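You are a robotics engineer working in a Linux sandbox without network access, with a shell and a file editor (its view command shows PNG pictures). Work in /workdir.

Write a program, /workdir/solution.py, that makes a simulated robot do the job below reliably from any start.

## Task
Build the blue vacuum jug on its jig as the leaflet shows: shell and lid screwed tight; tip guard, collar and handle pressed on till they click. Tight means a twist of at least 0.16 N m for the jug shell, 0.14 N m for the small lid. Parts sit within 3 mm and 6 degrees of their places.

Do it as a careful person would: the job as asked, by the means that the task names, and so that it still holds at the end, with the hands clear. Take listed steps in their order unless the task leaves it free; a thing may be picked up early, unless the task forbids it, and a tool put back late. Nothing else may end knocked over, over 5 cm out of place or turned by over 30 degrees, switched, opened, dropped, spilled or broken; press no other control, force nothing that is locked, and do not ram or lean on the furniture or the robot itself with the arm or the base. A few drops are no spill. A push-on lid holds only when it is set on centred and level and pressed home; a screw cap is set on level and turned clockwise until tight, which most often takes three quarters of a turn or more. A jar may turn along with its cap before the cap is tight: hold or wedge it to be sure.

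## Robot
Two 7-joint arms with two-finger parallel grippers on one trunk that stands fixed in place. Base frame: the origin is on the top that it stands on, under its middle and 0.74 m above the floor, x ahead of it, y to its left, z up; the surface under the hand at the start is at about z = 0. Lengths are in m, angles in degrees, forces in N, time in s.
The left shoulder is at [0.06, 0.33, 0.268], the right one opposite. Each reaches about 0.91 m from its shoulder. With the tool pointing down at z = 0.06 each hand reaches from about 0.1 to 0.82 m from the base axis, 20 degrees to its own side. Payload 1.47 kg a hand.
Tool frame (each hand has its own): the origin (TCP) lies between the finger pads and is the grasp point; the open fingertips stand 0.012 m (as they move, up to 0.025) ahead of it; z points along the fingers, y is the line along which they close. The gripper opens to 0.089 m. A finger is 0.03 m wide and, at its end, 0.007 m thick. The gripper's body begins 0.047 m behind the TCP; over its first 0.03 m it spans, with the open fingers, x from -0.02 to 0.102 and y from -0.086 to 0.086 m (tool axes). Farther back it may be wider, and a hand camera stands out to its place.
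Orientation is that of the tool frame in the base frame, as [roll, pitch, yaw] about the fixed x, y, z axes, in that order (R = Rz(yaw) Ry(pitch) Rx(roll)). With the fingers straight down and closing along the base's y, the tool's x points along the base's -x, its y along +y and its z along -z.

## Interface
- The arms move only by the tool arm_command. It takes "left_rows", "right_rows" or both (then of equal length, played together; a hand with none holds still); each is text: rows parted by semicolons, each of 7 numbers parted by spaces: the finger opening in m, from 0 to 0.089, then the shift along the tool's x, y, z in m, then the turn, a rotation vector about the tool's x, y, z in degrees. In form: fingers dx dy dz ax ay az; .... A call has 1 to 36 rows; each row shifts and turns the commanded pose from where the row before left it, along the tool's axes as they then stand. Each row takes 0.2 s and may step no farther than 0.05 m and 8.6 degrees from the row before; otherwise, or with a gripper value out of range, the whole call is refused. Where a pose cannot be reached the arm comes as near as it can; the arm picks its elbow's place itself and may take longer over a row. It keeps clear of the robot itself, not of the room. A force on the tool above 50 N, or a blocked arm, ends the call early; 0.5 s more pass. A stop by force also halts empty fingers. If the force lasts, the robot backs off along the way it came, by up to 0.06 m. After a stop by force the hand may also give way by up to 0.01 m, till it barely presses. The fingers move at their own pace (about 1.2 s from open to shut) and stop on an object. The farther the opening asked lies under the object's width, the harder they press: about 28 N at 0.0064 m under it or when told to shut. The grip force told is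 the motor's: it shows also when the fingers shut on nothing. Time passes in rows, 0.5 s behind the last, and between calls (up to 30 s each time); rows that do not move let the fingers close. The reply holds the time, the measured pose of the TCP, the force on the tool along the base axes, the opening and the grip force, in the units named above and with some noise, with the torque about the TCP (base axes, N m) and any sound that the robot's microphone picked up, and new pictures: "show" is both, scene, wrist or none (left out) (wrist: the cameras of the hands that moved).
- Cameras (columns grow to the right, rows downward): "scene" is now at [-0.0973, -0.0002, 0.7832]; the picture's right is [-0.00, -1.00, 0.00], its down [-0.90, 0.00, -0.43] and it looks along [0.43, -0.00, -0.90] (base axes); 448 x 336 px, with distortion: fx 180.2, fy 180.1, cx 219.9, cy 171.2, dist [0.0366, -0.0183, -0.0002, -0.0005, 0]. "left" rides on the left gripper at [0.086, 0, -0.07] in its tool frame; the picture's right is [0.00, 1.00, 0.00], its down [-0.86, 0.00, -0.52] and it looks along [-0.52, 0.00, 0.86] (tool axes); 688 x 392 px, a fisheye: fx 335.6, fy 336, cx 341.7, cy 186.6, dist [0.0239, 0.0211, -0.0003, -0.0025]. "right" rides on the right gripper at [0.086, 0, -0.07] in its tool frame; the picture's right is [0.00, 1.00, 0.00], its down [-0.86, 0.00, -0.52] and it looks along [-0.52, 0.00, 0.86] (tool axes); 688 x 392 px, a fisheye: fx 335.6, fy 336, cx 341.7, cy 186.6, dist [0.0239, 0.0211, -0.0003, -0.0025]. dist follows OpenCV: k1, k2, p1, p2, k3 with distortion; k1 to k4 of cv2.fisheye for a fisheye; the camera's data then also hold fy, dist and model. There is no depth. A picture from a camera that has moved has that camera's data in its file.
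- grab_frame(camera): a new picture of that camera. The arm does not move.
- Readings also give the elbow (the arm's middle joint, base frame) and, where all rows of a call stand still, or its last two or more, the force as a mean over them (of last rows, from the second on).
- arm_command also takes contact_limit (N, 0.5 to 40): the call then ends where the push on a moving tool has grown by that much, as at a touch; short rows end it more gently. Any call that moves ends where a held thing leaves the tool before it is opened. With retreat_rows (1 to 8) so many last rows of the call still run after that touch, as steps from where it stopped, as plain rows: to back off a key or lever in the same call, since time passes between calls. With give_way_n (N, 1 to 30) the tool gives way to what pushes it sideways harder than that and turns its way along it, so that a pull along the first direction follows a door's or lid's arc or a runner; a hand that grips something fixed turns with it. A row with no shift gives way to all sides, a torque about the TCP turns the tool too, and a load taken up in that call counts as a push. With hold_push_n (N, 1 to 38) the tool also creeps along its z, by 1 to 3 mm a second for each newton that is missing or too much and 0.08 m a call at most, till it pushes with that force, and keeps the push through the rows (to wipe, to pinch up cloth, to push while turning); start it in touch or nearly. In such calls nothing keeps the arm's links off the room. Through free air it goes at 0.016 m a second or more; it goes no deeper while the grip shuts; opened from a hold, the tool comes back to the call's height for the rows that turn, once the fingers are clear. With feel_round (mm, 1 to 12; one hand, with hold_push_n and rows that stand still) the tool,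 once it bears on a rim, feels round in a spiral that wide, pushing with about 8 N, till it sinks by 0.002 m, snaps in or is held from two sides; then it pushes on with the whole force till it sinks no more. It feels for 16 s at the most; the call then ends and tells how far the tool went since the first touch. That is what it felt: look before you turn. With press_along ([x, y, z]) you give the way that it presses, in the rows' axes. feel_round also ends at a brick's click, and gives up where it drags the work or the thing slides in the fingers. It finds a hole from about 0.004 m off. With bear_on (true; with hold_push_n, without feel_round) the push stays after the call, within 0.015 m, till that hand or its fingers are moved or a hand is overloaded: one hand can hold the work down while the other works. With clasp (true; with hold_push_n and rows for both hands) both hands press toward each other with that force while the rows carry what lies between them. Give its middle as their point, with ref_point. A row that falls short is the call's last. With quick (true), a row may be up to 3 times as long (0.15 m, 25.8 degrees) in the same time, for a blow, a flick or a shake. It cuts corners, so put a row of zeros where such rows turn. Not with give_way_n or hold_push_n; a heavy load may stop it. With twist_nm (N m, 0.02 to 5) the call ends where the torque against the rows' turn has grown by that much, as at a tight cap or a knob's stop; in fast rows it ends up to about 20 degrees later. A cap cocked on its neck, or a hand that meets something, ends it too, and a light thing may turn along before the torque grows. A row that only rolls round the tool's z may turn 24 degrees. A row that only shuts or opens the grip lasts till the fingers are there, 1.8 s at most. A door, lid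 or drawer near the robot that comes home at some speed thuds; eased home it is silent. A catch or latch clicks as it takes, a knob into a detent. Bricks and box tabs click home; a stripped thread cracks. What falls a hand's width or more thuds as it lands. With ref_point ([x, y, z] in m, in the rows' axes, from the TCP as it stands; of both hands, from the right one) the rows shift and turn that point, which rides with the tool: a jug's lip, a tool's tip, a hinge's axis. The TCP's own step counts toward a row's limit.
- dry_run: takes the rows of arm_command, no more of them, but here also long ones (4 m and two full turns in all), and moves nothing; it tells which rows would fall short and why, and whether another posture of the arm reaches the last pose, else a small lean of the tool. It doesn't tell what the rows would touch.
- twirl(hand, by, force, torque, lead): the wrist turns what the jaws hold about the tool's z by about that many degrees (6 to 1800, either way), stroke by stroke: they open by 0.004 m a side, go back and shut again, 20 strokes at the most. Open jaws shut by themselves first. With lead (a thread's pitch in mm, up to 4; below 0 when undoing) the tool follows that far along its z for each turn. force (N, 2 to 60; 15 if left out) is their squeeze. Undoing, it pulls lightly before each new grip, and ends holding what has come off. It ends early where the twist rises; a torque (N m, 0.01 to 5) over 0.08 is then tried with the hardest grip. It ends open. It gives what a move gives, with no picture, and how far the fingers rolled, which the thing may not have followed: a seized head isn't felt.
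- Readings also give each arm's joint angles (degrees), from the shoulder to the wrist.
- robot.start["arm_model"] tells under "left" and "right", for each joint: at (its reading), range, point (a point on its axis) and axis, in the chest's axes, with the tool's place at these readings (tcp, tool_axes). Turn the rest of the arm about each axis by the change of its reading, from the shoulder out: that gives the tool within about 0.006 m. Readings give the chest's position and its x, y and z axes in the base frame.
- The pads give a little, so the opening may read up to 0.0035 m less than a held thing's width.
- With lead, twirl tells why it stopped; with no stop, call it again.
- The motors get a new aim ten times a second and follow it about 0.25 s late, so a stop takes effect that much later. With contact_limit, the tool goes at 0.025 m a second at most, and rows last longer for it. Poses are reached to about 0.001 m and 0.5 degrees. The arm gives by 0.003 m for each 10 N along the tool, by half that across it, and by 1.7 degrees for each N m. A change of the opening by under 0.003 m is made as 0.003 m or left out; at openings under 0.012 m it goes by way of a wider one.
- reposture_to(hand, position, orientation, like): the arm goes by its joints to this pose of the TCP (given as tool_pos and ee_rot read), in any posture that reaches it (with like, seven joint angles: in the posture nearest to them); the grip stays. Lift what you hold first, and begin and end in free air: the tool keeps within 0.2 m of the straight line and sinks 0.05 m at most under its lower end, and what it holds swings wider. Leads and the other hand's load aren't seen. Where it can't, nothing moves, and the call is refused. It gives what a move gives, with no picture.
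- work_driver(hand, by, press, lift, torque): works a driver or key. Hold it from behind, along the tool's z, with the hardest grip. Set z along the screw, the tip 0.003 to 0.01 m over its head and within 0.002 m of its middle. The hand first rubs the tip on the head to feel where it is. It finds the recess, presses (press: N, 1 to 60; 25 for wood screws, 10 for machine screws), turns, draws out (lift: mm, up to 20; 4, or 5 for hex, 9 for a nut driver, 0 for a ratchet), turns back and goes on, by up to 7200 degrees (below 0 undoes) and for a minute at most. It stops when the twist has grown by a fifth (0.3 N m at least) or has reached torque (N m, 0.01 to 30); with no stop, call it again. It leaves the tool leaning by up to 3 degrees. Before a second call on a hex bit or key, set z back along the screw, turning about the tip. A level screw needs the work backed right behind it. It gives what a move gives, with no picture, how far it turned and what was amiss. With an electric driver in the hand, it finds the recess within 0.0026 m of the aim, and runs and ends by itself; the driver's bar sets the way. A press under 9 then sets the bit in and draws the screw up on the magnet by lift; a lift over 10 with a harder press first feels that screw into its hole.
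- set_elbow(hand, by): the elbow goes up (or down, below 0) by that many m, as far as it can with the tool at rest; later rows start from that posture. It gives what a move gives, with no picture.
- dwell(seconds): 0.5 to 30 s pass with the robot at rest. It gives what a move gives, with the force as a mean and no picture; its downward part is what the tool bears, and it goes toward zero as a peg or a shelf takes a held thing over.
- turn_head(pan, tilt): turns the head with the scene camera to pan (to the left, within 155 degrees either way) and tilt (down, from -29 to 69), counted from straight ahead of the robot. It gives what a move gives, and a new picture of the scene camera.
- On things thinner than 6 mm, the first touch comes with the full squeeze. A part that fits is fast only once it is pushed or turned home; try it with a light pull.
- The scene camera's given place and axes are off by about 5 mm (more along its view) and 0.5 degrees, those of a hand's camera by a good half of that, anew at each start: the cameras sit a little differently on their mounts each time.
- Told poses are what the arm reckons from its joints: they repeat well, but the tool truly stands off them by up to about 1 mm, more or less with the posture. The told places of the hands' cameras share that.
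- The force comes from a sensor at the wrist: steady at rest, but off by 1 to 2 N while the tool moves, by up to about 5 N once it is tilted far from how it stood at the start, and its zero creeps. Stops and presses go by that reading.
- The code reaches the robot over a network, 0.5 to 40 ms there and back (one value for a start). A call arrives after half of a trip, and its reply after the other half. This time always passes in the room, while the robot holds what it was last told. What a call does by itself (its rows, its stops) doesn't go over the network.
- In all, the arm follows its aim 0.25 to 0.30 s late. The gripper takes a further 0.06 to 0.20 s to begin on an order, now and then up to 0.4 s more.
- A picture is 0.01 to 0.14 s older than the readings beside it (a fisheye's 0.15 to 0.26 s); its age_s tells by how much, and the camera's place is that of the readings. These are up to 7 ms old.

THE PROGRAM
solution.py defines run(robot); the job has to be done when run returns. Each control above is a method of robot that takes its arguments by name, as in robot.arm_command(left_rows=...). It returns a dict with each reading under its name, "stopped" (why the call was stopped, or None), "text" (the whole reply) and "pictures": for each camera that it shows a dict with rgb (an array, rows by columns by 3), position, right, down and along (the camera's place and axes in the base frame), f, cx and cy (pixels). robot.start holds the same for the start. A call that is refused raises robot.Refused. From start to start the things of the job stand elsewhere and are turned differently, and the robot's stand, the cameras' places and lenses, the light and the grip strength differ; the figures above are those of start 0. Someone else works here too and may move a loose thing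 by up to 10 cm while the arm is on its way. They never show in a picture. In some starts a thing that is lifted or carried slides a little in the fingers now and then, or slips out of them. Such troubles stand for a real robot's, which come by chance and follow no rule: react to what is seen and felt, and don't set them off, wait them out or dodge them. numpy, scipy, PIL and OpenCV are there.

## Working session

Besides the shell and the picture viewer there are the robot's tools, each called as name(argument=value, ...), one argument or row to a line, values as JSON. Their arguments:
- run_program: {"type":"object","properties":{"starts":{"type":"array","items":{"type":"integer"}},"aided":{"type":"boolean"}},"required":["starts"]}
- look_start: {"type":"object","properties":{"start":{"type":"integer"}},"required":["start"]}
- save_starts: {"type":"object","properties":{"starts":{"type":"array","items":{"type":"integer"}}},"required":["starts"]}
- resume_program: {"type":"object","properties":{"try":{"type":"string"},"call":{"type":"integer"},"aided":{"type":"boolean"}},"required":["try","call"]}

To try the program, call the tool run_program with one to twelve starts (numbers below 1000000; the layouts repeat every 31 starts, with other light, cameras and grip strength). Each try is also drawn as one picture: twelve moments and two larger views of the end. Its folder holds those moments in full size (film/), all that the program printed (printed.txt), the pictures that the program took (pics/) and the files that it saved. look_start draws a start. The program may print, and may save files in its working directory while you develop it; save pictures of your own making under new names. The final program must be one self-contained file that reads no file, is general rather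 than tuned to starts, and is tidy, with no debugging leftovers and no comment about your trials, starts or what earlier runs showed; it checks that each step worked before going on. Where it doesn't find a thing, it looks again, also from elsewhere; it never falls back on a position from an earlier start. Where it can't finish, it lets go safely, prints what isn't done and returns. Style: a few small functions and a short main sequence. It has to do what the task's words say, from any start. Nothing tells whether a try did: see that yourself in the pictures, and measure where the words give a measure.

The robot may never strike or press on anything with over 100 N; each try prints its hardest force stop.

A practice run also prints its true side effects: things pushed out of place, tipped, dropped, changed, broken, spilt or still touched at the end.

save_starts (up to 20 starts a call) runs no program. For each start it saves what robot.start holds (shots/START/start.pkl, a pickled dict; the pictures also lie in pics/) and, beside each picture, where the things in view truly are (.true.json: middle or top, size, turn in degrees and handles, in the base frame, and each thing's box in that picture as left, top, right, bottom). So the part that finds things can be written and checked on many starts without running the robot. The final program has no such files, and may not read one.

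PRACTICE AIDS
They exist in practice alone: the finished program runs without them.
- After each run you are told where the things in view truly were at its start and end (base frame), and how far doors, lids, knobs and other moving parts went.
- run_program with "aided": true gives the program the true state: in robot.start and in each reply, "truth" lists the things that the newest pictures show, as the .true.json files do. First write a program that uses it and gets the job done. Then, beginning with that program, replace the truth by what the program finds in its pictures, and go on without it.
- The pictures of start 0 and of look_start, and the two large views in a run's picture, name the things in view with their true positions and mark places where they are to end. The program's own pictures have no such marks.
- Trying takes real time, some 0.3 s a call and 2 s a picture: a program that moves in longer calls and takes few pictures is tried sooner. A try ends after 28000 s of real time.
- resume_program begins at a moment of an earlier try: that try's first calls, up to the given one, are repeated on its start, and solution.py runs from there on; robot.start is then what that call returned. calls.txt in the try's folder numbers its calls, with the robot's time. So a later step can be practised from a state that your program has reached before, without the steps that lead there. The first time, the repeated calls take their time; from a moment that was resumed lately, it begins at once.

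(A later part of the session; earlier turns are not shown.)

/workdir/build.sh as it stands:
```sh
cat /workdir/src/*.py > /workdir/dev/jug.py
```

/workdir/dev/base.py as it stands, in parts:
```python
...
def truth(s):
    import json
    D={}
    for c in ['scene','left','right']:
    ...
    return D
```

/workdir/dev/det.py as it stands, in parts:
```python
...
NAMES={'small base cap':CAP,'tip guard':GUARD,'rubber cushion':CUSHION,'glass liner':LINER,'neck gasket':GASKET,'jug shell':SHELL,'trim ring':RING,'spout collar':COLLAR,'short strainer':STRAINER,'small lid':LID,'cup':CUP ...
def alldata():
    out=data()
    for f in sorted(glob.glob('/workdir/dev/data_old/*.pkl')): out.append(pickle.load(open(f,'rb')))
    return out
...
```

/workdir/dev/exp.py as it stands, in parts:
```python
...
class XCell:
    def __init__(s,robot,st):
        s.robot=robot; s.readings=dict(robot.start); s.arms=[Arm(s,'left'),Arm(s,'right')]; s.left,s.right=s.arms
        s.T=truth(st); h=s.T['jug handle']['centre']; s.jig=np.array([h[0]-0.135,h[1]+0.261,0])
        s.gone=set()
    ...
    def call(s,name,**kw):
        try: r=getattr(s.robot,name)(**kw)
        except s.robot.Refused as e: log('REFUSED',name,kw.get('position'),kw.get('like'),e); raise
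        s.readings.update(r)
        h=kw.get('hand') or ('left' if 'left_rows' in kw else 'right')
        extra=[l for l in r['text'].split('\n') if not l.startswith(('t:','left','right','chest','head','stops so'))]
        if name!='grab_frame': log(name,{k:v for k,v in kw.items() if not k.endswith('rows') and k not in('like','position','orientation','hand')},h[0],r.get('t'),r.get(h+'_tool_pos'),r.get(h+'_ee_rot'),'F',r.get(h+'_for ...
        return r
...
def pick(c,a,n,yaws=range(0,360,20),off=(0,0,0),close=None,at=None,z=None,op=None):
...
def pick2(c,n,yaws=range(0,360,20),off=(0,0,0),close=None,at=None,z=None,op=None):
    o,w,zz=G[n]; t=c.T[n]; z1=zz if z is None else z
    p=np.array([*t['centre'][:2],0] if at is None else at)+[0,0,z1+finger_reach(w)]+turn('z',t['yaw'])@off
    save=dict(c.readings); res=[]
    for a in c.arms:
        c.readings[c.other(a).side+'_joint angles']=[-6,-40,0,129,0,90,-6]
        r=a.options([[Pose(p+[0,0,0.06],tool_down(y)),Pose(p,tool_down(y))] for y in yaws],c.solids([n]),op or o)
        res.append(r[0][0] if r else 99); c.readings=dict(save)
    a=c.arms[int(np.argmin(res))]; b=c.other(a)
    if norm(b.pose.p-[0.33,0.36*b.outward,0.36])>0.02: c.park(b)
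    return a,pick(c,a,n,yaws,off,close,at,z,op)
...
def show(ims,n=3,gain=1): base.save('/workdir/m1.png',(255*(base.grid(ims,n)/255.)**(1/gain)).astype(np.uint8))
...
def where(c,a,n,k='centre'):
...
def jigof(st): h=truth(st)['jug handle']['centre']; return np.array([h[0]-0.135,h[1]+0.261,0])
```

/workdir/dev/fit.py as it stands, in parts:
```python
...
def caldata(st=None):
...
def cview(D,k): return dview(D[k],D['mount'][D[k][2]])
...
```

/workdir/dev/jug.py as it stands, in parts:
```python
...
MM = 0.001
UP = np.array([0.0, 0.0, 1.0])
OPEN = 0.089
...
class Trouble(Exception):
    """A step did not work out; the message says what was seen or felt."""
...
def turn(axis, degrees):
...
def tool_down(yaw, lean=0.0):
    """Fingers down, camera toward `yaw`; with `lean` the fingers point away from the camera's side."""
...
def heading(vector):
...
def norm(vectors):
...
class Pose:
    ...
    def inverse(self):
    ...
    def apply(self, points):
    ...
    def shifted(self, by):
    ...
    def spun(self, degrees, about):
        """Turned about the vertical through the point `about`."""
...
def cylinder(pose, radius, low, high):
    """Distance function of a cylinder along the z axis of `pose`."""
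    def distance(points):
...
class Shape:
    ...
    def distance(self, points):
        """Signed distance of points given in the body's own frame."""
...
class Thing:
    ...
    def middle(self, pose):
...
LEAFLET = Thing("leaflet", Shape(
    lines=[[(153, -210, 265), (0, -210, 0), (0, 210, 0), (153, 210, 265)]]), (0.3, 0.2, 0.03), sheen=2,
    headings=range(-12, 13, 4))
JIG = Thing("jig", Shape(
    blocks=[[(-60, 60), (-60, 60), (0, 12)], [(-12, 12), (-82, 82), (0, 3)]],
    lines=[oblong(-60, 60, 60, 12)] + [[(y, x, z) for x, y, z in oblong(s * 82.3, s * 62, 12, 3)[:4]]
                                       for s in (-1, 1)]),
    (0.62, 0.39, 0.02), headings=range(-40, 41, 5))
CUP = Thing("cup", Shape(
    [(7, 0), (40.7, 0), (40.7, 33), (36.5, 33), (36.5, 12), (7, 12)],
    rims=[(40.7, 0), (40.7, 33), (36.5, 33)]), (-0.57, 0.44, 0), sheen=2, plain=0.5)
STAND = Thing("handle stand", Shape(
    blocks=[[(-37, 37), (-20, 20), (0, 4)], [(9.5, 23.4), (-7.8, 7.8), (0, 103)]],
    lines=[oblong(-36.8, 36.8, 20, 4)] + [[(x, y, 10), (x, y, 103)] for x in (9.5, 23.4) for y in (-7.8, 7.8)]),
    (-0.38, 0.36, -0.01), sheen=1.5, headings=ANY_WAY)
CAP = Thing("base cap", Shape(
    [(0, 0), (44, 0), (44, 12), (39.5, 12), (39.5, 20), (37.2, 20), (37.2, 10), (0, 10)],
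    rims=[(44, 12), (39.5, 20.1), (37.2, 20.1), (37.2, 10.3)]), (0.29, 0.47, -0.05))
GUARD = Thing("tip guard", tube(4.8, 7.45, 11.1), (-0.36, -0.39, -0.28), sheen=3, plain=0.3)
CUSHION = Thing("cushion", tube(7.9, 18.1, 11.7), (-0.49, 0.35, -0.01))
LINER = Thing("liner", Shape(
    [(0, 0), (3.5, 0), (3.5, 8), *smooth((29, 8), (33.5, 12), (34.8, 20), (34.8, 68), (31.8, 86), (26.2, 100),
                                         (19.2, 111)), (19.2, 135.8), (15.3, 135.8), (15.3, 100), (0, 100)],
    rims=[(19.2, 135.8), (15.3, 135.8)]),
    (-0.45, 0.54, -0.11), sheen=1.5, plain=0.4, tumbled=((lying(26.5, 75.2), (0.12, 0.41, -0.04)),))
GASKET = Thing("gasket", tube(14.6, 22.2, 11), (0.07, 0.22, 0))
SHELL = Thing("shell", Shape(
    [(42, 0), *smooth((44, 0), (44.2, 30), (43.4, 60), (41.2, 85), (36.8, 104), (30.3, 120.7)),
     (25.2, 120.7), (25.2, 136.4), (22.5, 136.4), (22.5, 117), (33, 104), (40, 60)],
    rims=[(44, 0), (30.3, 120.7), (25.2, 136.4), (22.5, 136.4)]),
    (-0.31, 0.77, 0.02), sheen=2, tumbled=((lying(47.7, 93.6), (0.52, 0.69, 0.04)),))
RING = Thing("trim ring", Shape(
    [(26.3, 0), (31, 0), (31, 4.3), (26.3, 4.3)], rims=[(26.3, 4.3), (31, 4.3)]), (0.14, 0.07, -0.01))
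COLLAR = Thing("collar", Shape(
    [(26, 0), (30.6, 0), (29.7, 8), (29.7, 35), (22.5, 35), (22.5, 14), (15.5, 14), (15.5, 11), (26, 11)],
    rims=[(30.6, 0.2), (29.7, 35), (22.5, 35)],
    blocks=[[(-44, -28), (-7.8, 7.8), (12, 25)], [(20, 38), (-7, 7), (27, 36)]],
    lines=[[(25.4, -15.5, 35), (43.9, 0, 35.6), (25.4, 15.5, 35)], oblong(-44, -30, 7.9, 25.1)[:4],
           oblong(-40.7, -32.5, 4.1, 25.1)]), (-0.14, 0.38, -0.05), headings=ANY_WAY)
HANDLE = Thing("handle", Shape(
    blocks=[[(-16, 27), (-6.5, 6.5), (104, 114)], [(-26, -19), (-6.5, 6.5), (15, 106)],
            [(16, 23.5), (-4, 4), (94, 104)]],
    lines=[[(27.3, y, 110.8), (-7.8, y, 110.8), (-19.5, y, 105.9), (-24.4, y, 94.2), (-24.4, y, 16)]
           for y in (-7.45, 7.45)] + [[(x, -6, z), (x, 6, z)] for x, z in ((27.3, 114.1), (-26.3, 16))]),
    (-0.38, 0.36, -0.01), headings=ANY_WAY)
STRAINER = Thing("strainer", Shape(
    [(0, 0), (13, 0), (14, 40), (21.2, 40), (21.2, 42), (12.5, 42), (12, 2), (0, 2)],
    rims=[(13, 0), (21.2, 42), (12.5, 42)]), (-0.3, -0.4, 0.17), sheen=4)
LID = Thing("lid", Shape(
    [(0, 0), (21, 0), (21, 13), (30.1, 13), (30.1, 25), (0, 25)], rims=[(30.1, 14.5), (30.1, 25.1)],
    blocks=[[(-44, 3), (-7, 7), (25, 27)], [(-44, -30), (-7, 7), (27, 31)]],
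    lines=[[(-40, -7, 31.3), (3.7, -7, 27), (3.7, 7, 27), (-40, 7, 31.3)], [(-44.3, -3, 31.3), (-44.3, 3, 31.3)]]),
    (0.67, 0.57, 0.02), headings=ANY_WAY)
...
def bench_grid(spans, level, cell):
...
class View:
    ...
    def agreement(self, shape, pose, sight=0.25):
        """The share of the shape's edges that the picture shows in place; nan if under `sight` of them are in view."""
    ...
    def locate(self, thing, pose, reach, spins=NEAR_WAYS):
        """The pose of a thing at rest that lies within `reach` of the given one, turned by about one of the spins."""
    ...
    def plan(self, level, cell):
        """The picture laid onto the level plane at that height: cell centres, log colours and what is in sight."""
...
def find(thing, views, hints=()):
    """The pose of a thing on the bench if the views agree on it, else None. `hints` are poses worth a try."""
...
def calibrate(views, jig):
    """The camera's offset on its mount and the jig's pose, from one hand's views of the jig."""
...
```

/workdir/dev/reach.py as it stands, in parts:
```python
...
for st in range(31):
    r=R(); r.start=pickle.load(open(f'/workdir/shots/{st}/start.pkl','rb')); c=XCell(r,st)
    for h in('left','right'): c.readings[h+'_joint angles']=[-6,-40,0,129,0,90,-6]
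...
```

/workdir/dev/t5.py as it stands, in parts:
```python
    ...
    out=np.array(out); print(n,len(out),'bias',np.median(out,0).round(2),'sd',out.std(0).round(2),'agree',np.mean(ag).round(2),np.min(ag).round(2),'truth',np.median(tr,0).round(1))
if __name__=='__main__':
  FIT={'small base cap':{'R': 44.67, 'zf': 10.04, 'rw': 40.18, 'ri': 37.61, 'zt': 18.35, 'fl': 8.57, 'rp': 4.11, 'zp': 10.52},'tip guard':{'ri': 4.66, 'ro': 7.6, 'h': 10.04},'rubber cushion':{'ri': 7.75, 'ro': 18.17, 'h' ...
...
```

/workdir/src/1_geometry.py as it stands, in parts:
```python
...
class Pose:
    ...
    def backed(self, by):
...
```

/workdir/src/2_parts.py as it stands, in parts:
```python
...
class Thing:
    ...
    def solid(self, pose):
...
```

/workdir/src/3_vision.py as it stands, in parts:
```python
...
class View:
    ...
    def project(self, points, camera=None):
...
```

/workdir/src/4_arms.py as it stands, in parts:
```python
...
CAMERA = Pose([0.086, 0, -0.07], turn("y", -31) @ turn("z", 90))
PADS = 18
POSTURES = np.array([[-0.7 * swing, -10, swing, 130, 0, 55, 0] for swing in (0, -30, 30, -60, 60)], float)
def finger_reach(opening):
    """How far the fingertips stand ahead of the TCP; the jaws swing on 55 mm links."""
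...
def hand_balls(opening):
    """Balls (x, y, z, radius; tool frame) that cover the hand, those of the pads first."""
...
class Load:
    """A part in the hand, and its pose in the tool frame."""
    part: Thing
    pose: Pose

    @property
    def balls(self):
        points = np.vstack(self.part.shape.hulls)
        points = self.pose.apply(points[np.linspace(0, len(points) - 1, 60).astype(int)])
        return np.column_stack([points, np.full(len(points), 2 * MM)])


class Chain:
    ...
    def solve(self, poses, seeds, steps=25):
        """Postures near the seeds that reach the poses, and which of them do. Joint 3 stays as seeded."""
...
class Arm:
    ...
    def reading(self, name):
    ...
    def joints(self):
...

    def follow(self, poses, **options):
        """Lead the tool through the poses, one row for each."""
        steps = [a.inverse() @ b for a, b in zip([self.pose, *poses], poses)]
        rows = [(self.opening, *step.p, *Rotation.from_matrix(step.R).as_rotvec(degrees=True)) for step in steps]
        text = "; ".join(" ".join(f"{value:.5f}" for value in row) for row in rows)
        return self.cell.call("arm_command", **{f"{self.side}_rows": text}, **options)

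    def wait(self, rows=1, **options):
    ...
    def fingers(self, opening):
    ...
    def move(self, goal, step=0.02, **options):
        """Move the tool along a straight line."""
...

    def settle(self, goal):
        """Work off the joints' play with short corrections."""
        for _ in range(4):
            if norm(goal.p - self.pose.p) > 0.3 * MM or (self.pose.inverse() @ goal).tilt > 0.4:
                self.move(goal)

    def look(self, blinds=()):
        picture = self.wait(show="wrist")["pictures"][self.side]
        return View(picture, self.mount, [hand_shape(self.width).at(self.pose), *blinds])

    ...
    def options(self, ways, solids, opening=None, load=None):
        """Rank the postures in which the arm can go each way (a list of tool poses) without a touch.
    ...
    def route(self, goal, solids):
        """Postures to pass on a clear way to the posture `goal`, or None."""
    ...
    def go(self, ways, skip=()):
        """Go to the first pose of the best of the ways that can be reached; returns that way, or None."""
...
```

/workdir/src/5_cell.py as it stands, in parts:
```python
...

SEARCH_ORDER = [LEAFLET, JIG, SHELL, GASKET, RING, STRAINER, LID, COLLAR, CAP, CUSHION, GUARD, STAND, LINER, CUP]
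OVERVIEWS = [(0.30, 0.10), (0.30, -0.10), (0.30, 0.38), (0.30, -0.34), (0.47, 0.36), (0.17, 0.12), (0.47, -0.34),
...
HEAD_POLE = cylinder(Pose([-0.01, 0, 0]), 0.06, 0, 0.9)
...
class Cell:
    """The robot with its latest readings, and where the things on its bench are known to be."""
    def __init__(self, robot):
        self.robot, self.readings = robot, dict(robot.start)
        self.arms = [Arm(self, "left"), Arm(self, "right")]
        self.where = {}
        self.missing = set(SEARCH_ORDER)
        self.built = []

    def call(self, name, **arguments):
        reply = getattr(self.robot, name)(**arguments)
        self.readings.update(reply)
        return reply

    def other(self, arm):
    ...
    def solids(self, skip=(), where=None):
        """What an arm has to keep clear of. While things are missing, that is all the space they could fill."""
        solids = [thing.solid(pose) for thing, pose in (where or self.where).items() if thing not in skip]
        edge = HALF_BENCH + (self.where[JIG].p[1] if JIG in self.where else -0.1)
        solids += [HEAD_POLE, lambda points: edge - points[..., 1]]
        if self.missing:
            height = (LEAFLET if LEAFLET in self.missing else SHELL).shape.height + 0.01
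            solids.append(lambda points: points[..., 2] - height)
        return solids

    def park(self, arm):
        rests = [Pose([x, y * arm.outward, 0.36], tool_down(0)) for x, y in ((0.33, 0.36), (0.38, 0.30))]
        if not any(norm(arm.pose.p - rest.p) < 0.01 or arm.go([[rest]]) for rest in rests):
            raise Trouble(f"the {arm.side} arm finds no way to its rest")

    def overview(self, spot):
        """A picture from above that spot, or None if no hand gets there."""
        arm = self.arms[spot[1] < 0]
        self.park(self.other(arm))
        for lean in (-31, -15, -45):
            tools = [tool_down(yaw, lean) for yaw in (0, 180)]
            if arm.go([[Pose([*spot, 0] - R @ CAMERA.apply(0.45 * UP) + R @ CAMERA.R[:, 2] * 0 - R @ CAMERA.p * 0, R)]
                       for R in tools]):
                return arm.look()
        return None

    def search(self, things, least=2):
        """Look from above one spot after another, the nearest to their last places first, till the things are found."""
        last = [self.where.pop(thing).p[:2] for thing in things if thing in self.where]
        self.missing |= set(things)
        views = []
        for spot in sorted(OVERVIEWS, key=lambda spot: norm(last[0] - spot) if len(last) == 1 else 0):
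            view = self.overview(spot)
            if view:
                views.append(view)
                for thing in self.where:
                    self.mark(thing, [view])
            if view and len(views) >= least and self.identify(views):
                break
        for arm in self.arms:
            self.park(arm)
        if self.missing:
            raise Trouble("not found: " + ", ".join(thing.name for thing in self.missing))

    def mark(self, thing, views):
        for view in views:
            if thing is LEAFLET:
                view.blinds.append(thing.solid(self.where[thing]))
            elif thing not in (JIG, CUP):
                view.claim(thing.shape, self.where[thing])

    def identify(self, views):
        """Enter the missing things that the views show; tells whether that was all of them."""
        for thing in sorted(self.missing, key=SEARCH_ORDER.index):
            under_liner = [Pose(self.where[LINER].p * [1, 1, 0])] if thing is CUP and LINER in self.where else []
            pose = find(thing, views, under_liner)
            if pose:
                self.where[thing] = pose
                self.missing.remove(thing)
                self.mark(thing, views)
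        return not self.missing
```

```bash
cd /workdir && python - <<'E'
p='src/5_cell.py'
s=open(p).read()
s=s.replace('''            if arm.go([[Pose([*spot, 0] - R @ CAMERA.apply(0.45 * UP) + R @ CAMERA.R[:, 2] * 0 - R @ CAMERA.p * 0, R)]
                       for R in tools]):
''','''            if arm.go([[Pose([*spot, 0] - R @ CAMERA.apply(0.45 * UP), R)] for R in tools]):
''').replace("elif thing not in (JIG, CUP):","elif thing is not CUP:")
s=s.replace('''        self.built = []
''','''        self.built = []
        self.heard = ""
''').replace('''        self.readings.update(reply)
''','''        self.readings.update(reply)
        self.heard += "".join(line for line in reply["text"].splitlines() if line.startswith("heard"))
''')
s+='''
    def study_jig(self, arm, stations):
        """Pictures of the jig from the stations, each given as a heading and a height of the tool."""
        self.park(self.other(arm))
        jig, views = self.where[JIG], []
        for yaw, height in stations:
            yaw += heading(jig.p - arm.shoulder)
            for up in (0, 0.03, 0.08):
                if arm.go([[Pose(jig.p + (height + up) * UP, tool_down(yaw + d))] for d in (0, -20, 20)]):
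                    views.append(arm.look(self.solids(skip=[JIG])[:len(self.where) - 1]))
                    break
        return views

    def get_ready(self):
        """Find all things, and find out how each hand's camera sits on its mount."""
        for arm in self.arms:
            arm.move(Pose([*arm.pose.p[:2], 0.38], arm.pose.R))
        self.missing = set()
        self.search([LEAFLET, JIG], unknown=True)
'''
s=s[:s.index("    def get_ready")]+'''    def get_ready(self):
        """Find all things, and find out how each hand's camera sits on its mount."""
        for arm in self.arms:
            arm.move(Pose([*arm.pose.p[:2], 0.38], arm.pose.R))
        self.search([LEAFLET, JIG])
        views = {arm: self.study_jig(arm, [(-45, 0.2), (135, 0.2)]) for arm in self.arms}
        for arm in self.arms:
            arm.mount, self.where[JIG] = calibrate(views[arm], self.where[JIG])
        self.search([thing for thing in SEARCH_ORDER if thing is not JIG], least=4)
        self.where[HANDLE] = self.where[STAND].shifted(-3.8 * MM * self.where[STAND].R[:, 0])
        for arm in self.arms:
            views[arm] += self.study_jig(arm, [(90, 0.075), (-90, 0.075)])
            arm.mount, self.where[JIG] = calibrate(views[arm], self.where[JIG])
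        self.park(self.arms[1])
'''
s=s.replace("and self.identify(views):","and self.identify(things, views):")
s=s.replace('''        if self.missing:
            raise Trouble("not found: " + ", ".join(thing.name for thing in self.missing))''','''        if self.missing & set(things):
            raise Trouble("not found: " + ", ".join(thing.name for thing in things if thing in self.missing))''')
s=s.replace('''    def identify(self, views):
        """Enter the missing things that the views show; tells whether that was all of them."""
        for thing in sorted(self.missing, key=SEARCH_ORDER.index):''','''    def identify(self, things, views):
        """Enter those of the missing things that the views show; tells whether that was all of them."""
        for thing in [thing for thing in SEARCH_ORDER if thing in things and thing in self.missing]:''')
s=s.replace("        return not self.missing\n","        return self.missing.isdisjoint(things)\n")
s=s.replace("views.append(arm.look(self.solids(skip=[JIG])[:len(self.where) - 1]))","views.append(arm.look(self.blinds(JIG)))")
s=s.replace('''    def park(self''','''    def blinds(self, but):
        return [thing.solid(pose) for thing, pose in self.where.items() if thing is not but]

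    def park(self''')
s=s.replace("CUSHION, GUARD, STAND, LINER, CUP]","CUSHION, GUARD, STAND, LINER, CUP]")
open(p,'w').write(s)
E
cat > src/6_steps.py <<'E'


# ---------------------------------------------------------------- the leaflet's steps

TIGHT = 0.32


@dataclass(eq=False)
class Step:
    """How a part is gripped, in its own frame, and how it goes on, in the jig's frame. Lengths are given in mm.

    The fingertips go down to `tips`, where the part is `width` wide. Its underside is clear of the jug above `clear`,
    first bears on it at `touch` and ends at `home`. It is lined up with `base` and made fast by `fasten`."""
    part: Thing
    tips: float
    width: float
    clear: float
    touch: float
    home: float
    base: Thing
    fasten: object = None
    squeeze: float = 7
    grip_at: tuple = (0, 0)
    yaws: tuple = range(0, 360, 20)
    leans: tuple = (0,)
    beside: float = 0
    headings: tuple = range(0, 360, 30)

    def __post_init__(self):
        for name in ("tips", "width", "clear", "touch", "home", "squeeze", "grip_at", "beside"):
            setattr(self, name, np.multiply(getattr(self, name), MM))

    def seats(self, jig):
        return [jig @ Pose([0, self.beside, self.home], turn("z", yaw)) for yaw in self.headings]

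    def grips(self, leans):
        """Tool poses on the part. A leaning pad holds it near its lowest corner."""
        hand, found = hand_balls(self.width)[PADS:], []
        for yaw, lean, aside in itertools.product(self.yaws, leans, {self.grip_at[1], -self.grip_at[1]}):
            R = tool_down(yaw, lean)
            corner = 0.015 * np.sign(lean) * R[:, 0]
            beyond = (corner + 0.012 * R[:, 2]) * [1, 1, 0] * (0.6 if abs(lean) < 40 else 1)
            place = [self.grip_at[0], 0, self.tips] + aside * R[:, 1] + beyond
            grip = Pose(place - corner - finger_reach(self.width) * R[:, 2], R)
            if (self.part.shape.distance(grip.apply(hand[:, :3])) > hand[:, 3]).all():
                found.append(grip)
        return found


def drop_onto_hexagon(arm, step, seat):
    """Turn the cap under a light push till its socket takes the jig's hexagon."""
    for _ in range(2):
        if arm.load_pose.p[2] > step.home + 2.5 * MM:
            arm.twist(seat.p, 66, rate=3, hold_push_n=5, twist_nm=0.12)
    if arm.load_pose.p[2] > step.home + 2.5 * MM:
        raise Trouble("it does not drop onto the hexagon")


def press(arm, step, seat):
    for force in (14, 22, 30, 38):
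        if "snap" not in arm.cell.heard:
            arm.wait(10, hold_push_n=force)
    if "snap" not in arm.cell.heard:
        raise Trouble("it does not click")


def screw(arm, step, seat):
    """Turn it clockwise by half turns till it is tight, then ease the jug back to the middle of the jig's play."""
    for _ in range(7):
        slack = arm.reading("moment")[2]
        arm.twist(seat.p, np.clip(110 - arm.joints[6], 12, 180), hold_push_n=5, twist_nm=0.1)
        while 0.06 < abs(arm.reading("moment")[2] - slack) < TIGHT and arm.joints[6] < 150:
            arm.twist(seat.p, 2, hold_push_n=5)
        if abs(arm.reading("moment")[2] - slack) >= TIGHT:
            if arm.load_pose.p[2] > step.home + 2 * MM:
                raise Trouble("it is stiff before it is down")
            arm.move(arm.pose.spun(7, seat.p).shifted(1.5 * MM * UP))
            return
        regrip(arm, step, seat)
    raise Trouble("it does not get tight")


def regrip(arm, step, seat):
    """Let go, turn the hand back by half a turn above the part, and grip it again."""
    pose = Pose([*seat.p[:2], arm.load_pose.p[2]], turn("z", arm.load_pose.yaw))
    grip = step.grips([0])[0]
    tool = Pose(pose.p + grip.p, tool_down(arm.pose.yaw + 180))
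    arm.release(step.width + 0.012)
    arm.move(arm.pose.shifted(0.024 * UP))
    arm.twist(arm.pose.p, -180, rate=15)
    arm.move(tool.backed(0.003))
    arm.settle(tool)
    arm.grasp(step, tool.inverse() @ pose)


SPOUT_FREE = (-40, -20, 0, 20, 40, 140, 160, 180, 200, 220)
STEPS = [
    Step(CAP, 12.5, 79.6, clear=18, touch=17, home=12, base=JIG, fasten=drop_onto_hexagon),
    Step(GUARD, 4, 14.8, clear=32, touch=23, home=22.5, base=CAP, fasten=press),
    Step(CUSHION, 3, 34.8, clear=34, touch=22, home=22, base=CAP, squeeze=1.8),
    Step(LINER, 122, 38, clear=34, touch=26, home=26, base=CAP, leans=(0, 20, -20, 45, -45, 70, -70, 90, -90)),
    Step(GASKET, 5, 8, clear=162, touch=154, home=153.5, base=LINER, squeeze=5, grip_at=(0, 17.5), leans=(20, -20)),
    Step(SHELL, 124, 50.8, clear=165, touch=29, home=24, base=JIG, fasten=screw),
    Step(RING, 1, 60.8, clear=165, touch=144, home=144, base=SHELL),
    Step(COLLAR, 18, 58, clear=165, touch=150, home=149, base=SHELL, fasten=press, yaws=SPOUT_FREE, headings=[-90]),
    Step(HANDLE, 105.5, 14.9, clear=81, touch=68, home=68, base=COLLAR, fasten=press, grip_at=(10, 0), yaws=(0, 180),
         beside=56, headings=[-90]),
    Step(STRAINER, 37, 41, clear=185, touch=146.5, home=129, base=COLLAR),
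    Step(LID, 17, 59, clear=185, touch=176.3, home=172.3, base=COLLAR, fasten=screw, yaws=SPOUT_FREE, headings=[-90]),
]


# ---------------------------------------------------------------- planning

ALL_LEANS = (0, 20, -20, 35, -35, 50, -50, 70, -70, 90, -90)


def taking(tool):
    return [tool.backed(0.06), tool, tool.shifted(0.06 * UP)]


def seating(cell, step, load):
    """Ways to bring the load onto the jug: from above, to the first touch, and on through a first turn."""
    ways = []
    for seat in step.seats(cell.where[JIG]):
        above, down = (seat.shifted((z - step.home) * UP) @ load.pose.inverse() for z in (step.clear + 0.04, step.touch))
        ways.append([above, down] + [down.spun(-a, seat.p) for a in (25, 50, 75) if step.part in (CAP, SHELL, LID)])
    return ways


def putting(spots, load):
    """Ways to set the load down on one of the spots, turned any way."""
    return [taking(spot.spun(yaw, spot.p) @ load.pose.inverse())[::-1] for spot in spots for yaw in range(0, 360, 30)]


def plans(cell, step, leans, onward, skip=(), where=None, count=5):
    """(arm, grip, posture) for the best ways to take the part such that one of the ways `onward(load)` is open."""
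    pose = (where or cell.where)[step.part]
    grips = [grip for grip in step.grips(leans) if (pose @ grip).R[2, 2] < -0.4]
    near = cell.solids([step.part, STAND] if step.part is HANDLE else [step.part], where)
    picks = [(cost, arm, index, q) for arm in cell.arms if grips for cost, index, q in
             arm.options([taking(pose @ grip) for grip in grips], near, step.width + 0.013)]
    found, tried = [], set()
    for cost, arm, index, q in sorted(picks, key=lambda pick: pick[0]):
        if (arm, index) not in tried and len(found) < count and len(tried) < 40:
            tried.add((arm, index))
            load = Load(step.part, grips[index].inverse())
            best = arm.options(onward(load), cell.solids([step.part, *skip], where), step.width + 0.008, load)[:1]
            found += [(cost + rest + load.pose.tilt / -30, arm, grips[index], q) for rest, _, _ in best]
    return [plan[1:] for plan in sorted(found, key=lambda plan: plan[0])]


def seat_plans(cell, step, count=5):
    """Plans to take the part straight to the jug, for when all steps before it are done."""
    before = {earlier.part: earlier.seats(cell.where[JIG])[0] for earlier in STEPS[:STEPS.index(step)]}
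    return plans(cell, step, step.leans, lambda load: seating(cell, step, load), [JIG, *before],
                 {**cell.where, **before}, count)


def free_spots(cell, step):
    """Upright poses for a part where the hand has the most room; the liner stands safely in its cup alone."""
    if step.part is LINER:
        return [cell.where[CUP].shifted(4.5 * MM * UP)]
    places = bench_grid([(0.16, 0.5), (-0.5, 0.55)], 0, 0.02).reshape(-1, 3)
    solids = cell.solids([step.part]) + [cylinder(cell.where[JIG], 0.09, 0, 0.2)]
    solids += [cylinder(Pose(arm.shoulder), 0.11, -0.3, 0) for arm in cell.arms]
    room = np.min([solid(places) for solid in solids], 0)
    scores = np.minimum(room, 0.13) - 0.08 * norm(places - cell.where[JIG].p)
    spots = []
    while len(spots) < 5 and scores.max() > 0:
        best = scores.argmax()
        spots += [Pose(places[best])] * int(room[best] > step.part.shape.radius + 0.02)
        scores[norm(places - places[best]) < 0.12] = -1
    return spots


def restage_plans(cell, step, spots, count=5):
    leans = [lean for lean in ALL_LEANS if (abs(lean) < 40 or step.width < 0.055 and step.part.shape.height > 0.12)
             and (lean or 0 in step.leans)]
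    return plans(cell, step, leans, lambda load: putting(spots, load), [CUP] * (step.part is LINER), count=count)
E
python - <<'E'
p='/workdir/src/4_arms.py'
s=open(p).read()
s=s.replace('''    def follow(self, poses''','''    @property
    def load_pose(self):
        return self.pose @ self.load.pose

    def follow(self, poses''')
s=s.replace('''        return self.cell.call("arm_command", **{f"{self.side}_rows": text}, **options)
''','''        reply = self.cell.call("arm_command", **{f"{self.side}_rows": text}, **options)
        if reply["stopped"] and options.keys().isdisjoint({"contact_limit", "hold_push_n"}):
            raise Trouble(f"the {self.side} hand was stopped: {reply['stopped']}")
        return reply
''')
s=s.replace('''    def settle(self''','''    def twist(self, about, degrees, rate=6, **options):
        """Turn the tool clockwise about the vertical through a point."""
        count = math.ceil(abs(degrees) / rate)
        return self.follow([self.pose.spun(-degrees * (k + 1) / count, about) for k in range(count)], **options)

    def settle(self''')
s=s.replace('''    def look(self''','''    def grasp(self, step, pose):
        self.fingers(step.width - step.squeeze)
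        self.wait(2)
        if abs(self.width - step.width) > min(0.003, step.squeeze - 0.5 * MM):
            raise Trouble(f"the fingers closed to {self.width / MM:.1f} mm, not to {step.width / MM:.1f}")
        self.load = Load(step.part, pose)

    def release(self, opening):
        self.load = None
        self.fingers(opening)

    def look(self''')
open(p,'w').write(s)
E
sh build.sh
cat > dev/plantest.py <<'E'
import sys; sys.path.insert(0,'/workdir/dev')
from det import *
import jug
NM={v:k for k,v in NAMES.items()}; NM[HANDLE]='jug handle'
def truepose(th,t):
    if t['tilt']>30:
        rest=th.tumbled[0][0]; p=Pose([0,0,0],turn('z',t['yaw']))@rest
        return p.shifted((np.array(t['centre'])-th.middle(p))*[1,1,0])
    return Pose([*t['centre'][:2],0],turn('z',t['yaw']))
class FR:
    class Refused(Exception): pass
    def __init__(s,st): s.start=pickle.load(open(f'/workdir/shots/{st}/start.pkl','rb'))
def world(st):
    c=Cell(FR(st)); c.missing=set(); T=truth(st); j=jigof(st)
    c.where={JIG:Pose(j),CUP:Pose(j+[.125,.27,0]),STAND:Pose(j+[.135,-.257,0],turn('z',90)),LEAFLET:Pose([T['leaflet']['centre'][0]-0.0965,T['leaflet']['centre'][1],0])}
    for s in STEPS: c.where[s.part]=truepose(s.part,T[NM[s.part]])
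    if norm(c.where[LINER].p-c.where[CUP].p)<0.01: c.where[LINER].p[2]=0.0045
    for a in c.arms: setq(a,a.options([[Pose([0.33,0.36*a.outward,0.36],tool_down(0))]],[HEAD_POLE])[0][2]) if 0 else setq(a,a.chain.solve([Pose([0.33,0.36*a.outward,0.36],tool_down(0))],POSTURES[:1],50)[0][0]); a.rest=a.joints
    return c
def setq(a,q,w=None):
    a.cell.readings[a.side+'_joint angles']=list(q)
    if w: a.cell.readings[a.side+'_grip_width']=w
def execute(c,step,plans_,onward,skip):
    """kinematic check of a plan; returns final pose"""
    for arm,grip,q in plans_:
        setq(arm,arm.rest,step.width+0.013)
        if arm.route(q,c.solids()) is None: continue
        pose=c.where.pop(step.part); setq(arm,arm.chain.solve([(pose@grip).shifted(0.06*UP)],[q])[0][0],step.width); arm.load=Load(step.part,grip.inverse())
        ways=onward(arm.load); res=None
        for cost,i,q2 in arm.options(ways,c.solids(skip))[:8]:
            if arm.route(q2,c.solids()) is not None: res=ways[i][1]@arm.load.pose; break
        arm.load=None; setq(arm,arm.rest,OPEN)
        if res is None: c.where[step.part]=pose; print('[noroute]',end=''); continue
        c.where[step.part]=res
        return f"{arm.side[0]}{round(180-grip.tilt)}"
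    return None
def restage(c,step):
    spots=free_spots(c,step)
    r=execute(c,step,restage_plans(c,step,spots) if spots else [],lambda l:putting(spots,l),[CUP]*(step.part is LINER))
    print(f'[{step.part.name}>{r}]',end='',flush=True); return r
if __name__=='__main__':
  for st in eval(sys.argv[1]):
    t0=time.time(); c=world(st); print(st,end=': ')
    pend=[s for s in STEPS[1:] if not seat_plans(c,s,1)]
    for k,step in enumerate(STEPS):
        pend=[s for s in pend if s is not step and not seat_plans(c,s,1) and not restage(c,s)]
        P=seat_plans(c,step)
        if not P and restage(c,step): P=seat_plans(c,step)
        r=execute(c,step,P,lambda l:seating(c,step,l),[JIG,*c.built])
        if not r: print(' FAIL',step.part.name,len(P),end=' ')
        else: print(r[0] if r[1:]=='0' or step.part is GASKET else f'({r})',end='',flush=True)
        c.where[step.part]=step.seats(c.where[JIG])[0]; c.built.append(step.part)
    print(' ',round(time.time()-t0),'s')
E
python - <<'E'
import sys; sys.path.insert(0,'/workdir/dev')
from plantest import *
print(STEPS[4].grips([20])[0].inverse().p, [g.inverse().p.round(4) for g in STEPS[4].grips([20])[:2]])
# check lying pose convention against a picture
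D=caldata(0)[0]; V=cview(D,('hover','jug shell')); p=truepose(SHELL,truth(0)['jug shell'])
print(V.agreement(SHELL.shape,p),V.agreement(SHELL.shape,V.locate(SHELL,p,0.01)),V.locate(SHELL,p,0.01).yaw,p.yaw)
for s in (0,2,6,8,13,28,30):
    D=caldata(s)[0]; vs=[cview(D,k) for k in D if k[0]=='survey']; f=find(SHELL,vs); print(s,f.yaw,truth(s)['jug shell']['yaw'])
E
```

```text
[ 0.0111 -0.0175  0.0315] [array([ 0.0111, -0.0175,  0.0315]), array([0.0111, 0.0175, 0.0315])]
0.040740740740740744 0.12686567164179105 -112.13046084397611 -113.0
0 164.20734674398054 67.0
2 -50.74394003220742 -162.0
6 13.306291244912515 111.0
8 -172.91531115790684 94.0
13 88.46052703287737 -13.0
28 55.96541455963033 171.0
30 -44.8851547752216 -169.0
```

```bash
cd /workdir && cat > dev/axis.py <<'E'
from plantest import *
out={}; ims=[]
for st in range(31):
    t=truth(st)['jug shell']
    if t['tilt']<30: continue
    sc=np.zeros(72); cams=[base.load(f'/workdir/shots/{st}/pics/000_{n}.png') for n in('scene','left','right')]
    def hull(c,a):
        p=Pose([0,0,0],turn('z',a))@SHELL.tumbled[0][0]; p=p.shifted((np.array(t['centre'])-SHELL.middle(p))*[1,1,0]); return cv2.convexHull(c.project(p.apply(SHELL.shape.hulls[-1])).astype(np.float32))
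    for c in cams:
        im=np.log(c.img+15.); b=im[...,2]-im[...,0]; b=np.clip((b-np.median(b[150:250]))/0.6,0,1)-0.5; k=4; b=cv2.resize(b,None,fx=k,fy=k)
        for i in range(72):
            m=np.zeros(b.shape,np.uint8); cv2.fillConvexPoly(m,((hull(c,5*i)+0.5)*k-0.5).round().astype(np.int32),1); sc[i]+=b[m>0].sum()*norm(c.p-t['centre'])/c.f[0]
    a=5*int(sc.argmax()); out[st]=a; c=cams[0]; m=c.project(np.array(t['centre'])); s=4.5
    im=cv2.warpAffine(c.img,np.array([[s,0,100-s*m[0]],[0,s,100-s*m[1]]]),(200,200),flags=cv2.INTER_CUBIC); cv2.polylines(im,[((hull(c,a)-m)*s+100).astype(np.int32)],True,(255,0,0)); cv2.putText(im,str(st),(2,14),0,0.5,(255,255,0)); ims.append(im)
print(out); json.dump(out,open('/workdir/dev/axis.json','w')); show(ims,8)
E
python dev/axis.py
```

```text
{0: 345, 1: 330, 2: 130, 3: 195, 5: 125, 6: 195, 7: 95, 8: 5, 9: 130, 10: 150, 11: 280, 12: 15, 13: 270, 14: 95, 15: 205, 16: 245, 17: 280, 18: 85, 19: 340, 20: 355, 21: 160, 22: 120, 23: 310, 24: 325, 25: 310, 27: 95, 28: 235, 29: 60, 30: 135}
```

View /workdir/m1.png

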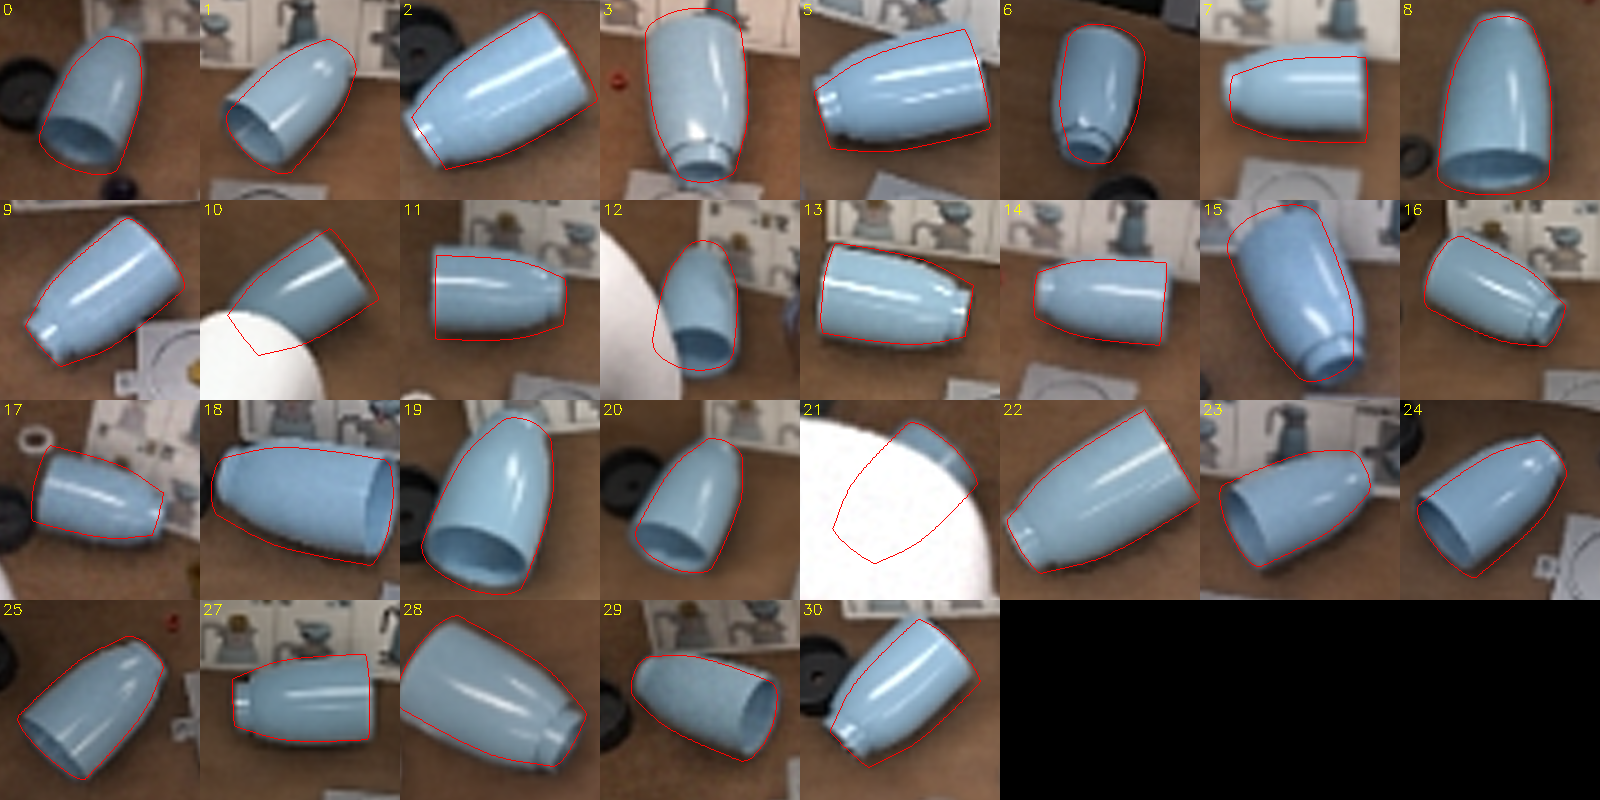

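```bash
cd /workdir && python - <<'E'
p='dev/plantest.py'
s=open(p).read()
s=s.replace("def truepose(th,t):","AX=json.load(open('/workdir/dev/axis.json'))\ndef truepose(th,t,st=0):").replace("p=Pose([0,0,0],turn('z',t['yaw']))@rest","p=Pose([0,0,0],turn('z',AX[str(st)] if th is SHELL else 0))@rest").replace("truepose(s.part,T[NM[s.part]])","truepose(s.part,T[NM[s.part]],st)")
open(p,'w').write(s)
E
export OMP_NUM_THREADS=1; timeout 560 python dev/plantest.py "range(0,31,2)" > /tmp/a.txt 2>&1 & timeout 560 python dev/plantest.py "range(1,31,2)" > /tmp/b.txt 2>&1; wait; cat /tmp/a.txt /tmp/b.txt
```

```text
0: [shell>l90][base cap>l35]lllrlllrrrr  11 s
2: [shell>l70]rl FAIL cushion 5 lrrlrrl FAIL lid 1   10 s
4: [tip guard>l35][cushion>l20]lll(l20)lrrlrll  11 s
6: [cushion>r20][shell>l90]rrr(l45)llrlrll  11 s
8: [cushion>l35][shell>r70]rrllrllrrrr  10 s
10: [shell>l50][strainer>l35]rllllrlrlll  13 s
12: [shell>l90]rllrlrrrllr  8 s
14: [cushion>l35][shell>l70][lid>r35]lrlllrrrlrr  12 s
16: [shell>r70][base cap>l35]rllllrr FAIL collar 5 rrr  11 s
18: [shell>l90][strainer>l0]lrrlllrrllr  11 s
20: [shell>r90]lrl(l20)rrlllrr  10 s
22: [shell>None]l[shell>None]r[shell>None]l[shell>None](l20)[shell>l90]llllrrr  20 s
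24: [shell>l90]rr FAIL cushion 5 llrrlrlr  11 s
26: [cushion>l35][strainer>r35]rrllllrrrrl  10 s
28: [shell>l90]rllrllrlrlr  9 s
30: [liner>None][shell>r90][strainer>r35]l[liner>None]l[liner>None]r[liner>None] FAIL liner 0 lrrlrrr  11 s
1: [shell>None][trim ring>l35]r[shell>None] FAIL tip guard 5 [shell>None]l[shell>None]l[shell>None]r[shell>None] FAIL shell 0 llllr  11 s
3: [shell>r90][base cap>l35]lrl(l45)lrrrrlr  11 s
5: [cushion>l35][shell>l70]lllllrlllll  11 s
7: [cushion>l35][shell>l70]lllllrrrllr  11 s
9: [shell>r70][collar>r35][base cap>l35]lrrlrllrrll  12 s
11: [shell>r90]rrr(l20)lrllrrr  10 s
13: [shell>r90][base cap>l35]rllllrllrrl  10 s
15: [shell>r90]rlr(l45)lrrlrlr  9 s
17: [cushion>l35][shell>r90][base cap>l35]lllllrrllll  12 s
19: [shell>r90]lll(l45)lrlrrll  10 s
21: [shell>l50][trim ring>r35] FAIL base cap 5 lrlrlrrllr  12 s
23: [shell>None]r[shell>None]l[shell>None]l[shell>None]l[shell>None]l[shell>None] FAIL shell 0 lrlll  8 s
25: [shell>r70][strainer>r35]lll(l45)lllrrrr  10 s
27: [shell>r70]rrrllllrrlr  9 s
29: [cushion>l35][shell>l90]rrllrlrrrll  9 s
```

```bash
cd /workdir && cat > dev/t11.py <<'E'
from plantest import *
for st,k in ((2,2),(21,0),(1,1),(16,7)):
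    c=world(st); step=STEPS[k]
    for s in STEPS[:k]: c.where[s.part]=s.seats(c.where[JIG])[0]
    for arm,grip,q in seat_plans(c,step)[:2]:
        setq(arm,arm.rest,step.width+0.013)
        print(st,arm.side,q.round(),arm.rest.round(),'gap',arm.room(np.array([q,arm.rest]),c.solids()).round(3),arm.room(np.array([q]),c.solids([step.part])).round(3),arm.route(q,c.solids()) is not None)
        t=np.linspace(0,1,11); print(arm.room(arm.rest+np.outer(t,q-arm.rest),c.solids()).round(3))
E
python dev/t11.py
```

```text
2 right [ 55.  72.  60.  45. -56.  83.  26.] [ -6. -40.   0. 129.  -0.  90.  -6.] gap [0.018 0.131] [0.018] False
[ 0.131  0.134  0.134  0.122  0.096  0.086  0.073 -0.01  -0.054 -0.025  0.018]
2 right [ 55.  72.  60.  45. -56.  83. -34.] [ -6. -40.   0. 129.  -0.  90.  -6.] gap [0.018 0.131] [0.018] False
[ 0.131  0.134  0.134  0.115  0.091  0.082  0.073 -0.01  -0.054 -0.025  0.018]
21 right [ 53.  48.  30.  76. -25.  62. -25.] [ -6. -40.   0. 129.  -0.  90.  -6.] gap [0.014 0.131] [0.014] False
[ 0.131  0.137  0.14   0.139  0.129  0.106  0.097  0.103  0.021 -0.027  0.014]
21 right [ 53.  48.  30.  76. -25.  62.  35.] [ -6. -40.   0. 129.  -0.  90.  -6.] gap [0.014 0.131] [0.014] False
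[ 0.131  0.137  0.14   0.139  0.117  0.104  0.104  0.103  0.021 -0.027  0.014]
1 right [ 54.  51.  30.  70. -25.  65. -16.] [ -6. -40.   0. 129.   0.  90.  -6.] gap [0.008 0.132] [0.008] False
[ 0.132  0.138  0.14   0.139  0.128  0.118  0.111  0.096  0.013 -0.039  0.008]
1 right [ 54.  51.  30.  70. -25.  65. -36.] [ -6. -40.   0. 129.   0.  90.  -6.] gap [0.008 0.132] [0.008] False
[ 0.132  0.138  0.14   0.139  0.134  0.117  0.112  0.096  0.013 -0.039  0.008]
16 left [ 55.  50.  30.  70. -25.  66.  45.] [ -6. -40.   0. 129.  -0.  90.  -6.] gap [0.014 0.131] [0.014] False
[ 0.131  0.137  0.14   0.126  0.107  0.088  0.088  0.09   0.008 -0.041  0.014]
16 left [ 55.  50.  30.  70. -25.  66.  25.] [ -6. -40.   0. 129.  -0.  90.  -6.] gap [0.014 0.131] [0.014] False
[ 0.131  0.137  0.14   0.125  0.105  0.093  0.095  0.09   0.008 -0.041  0.014]
```

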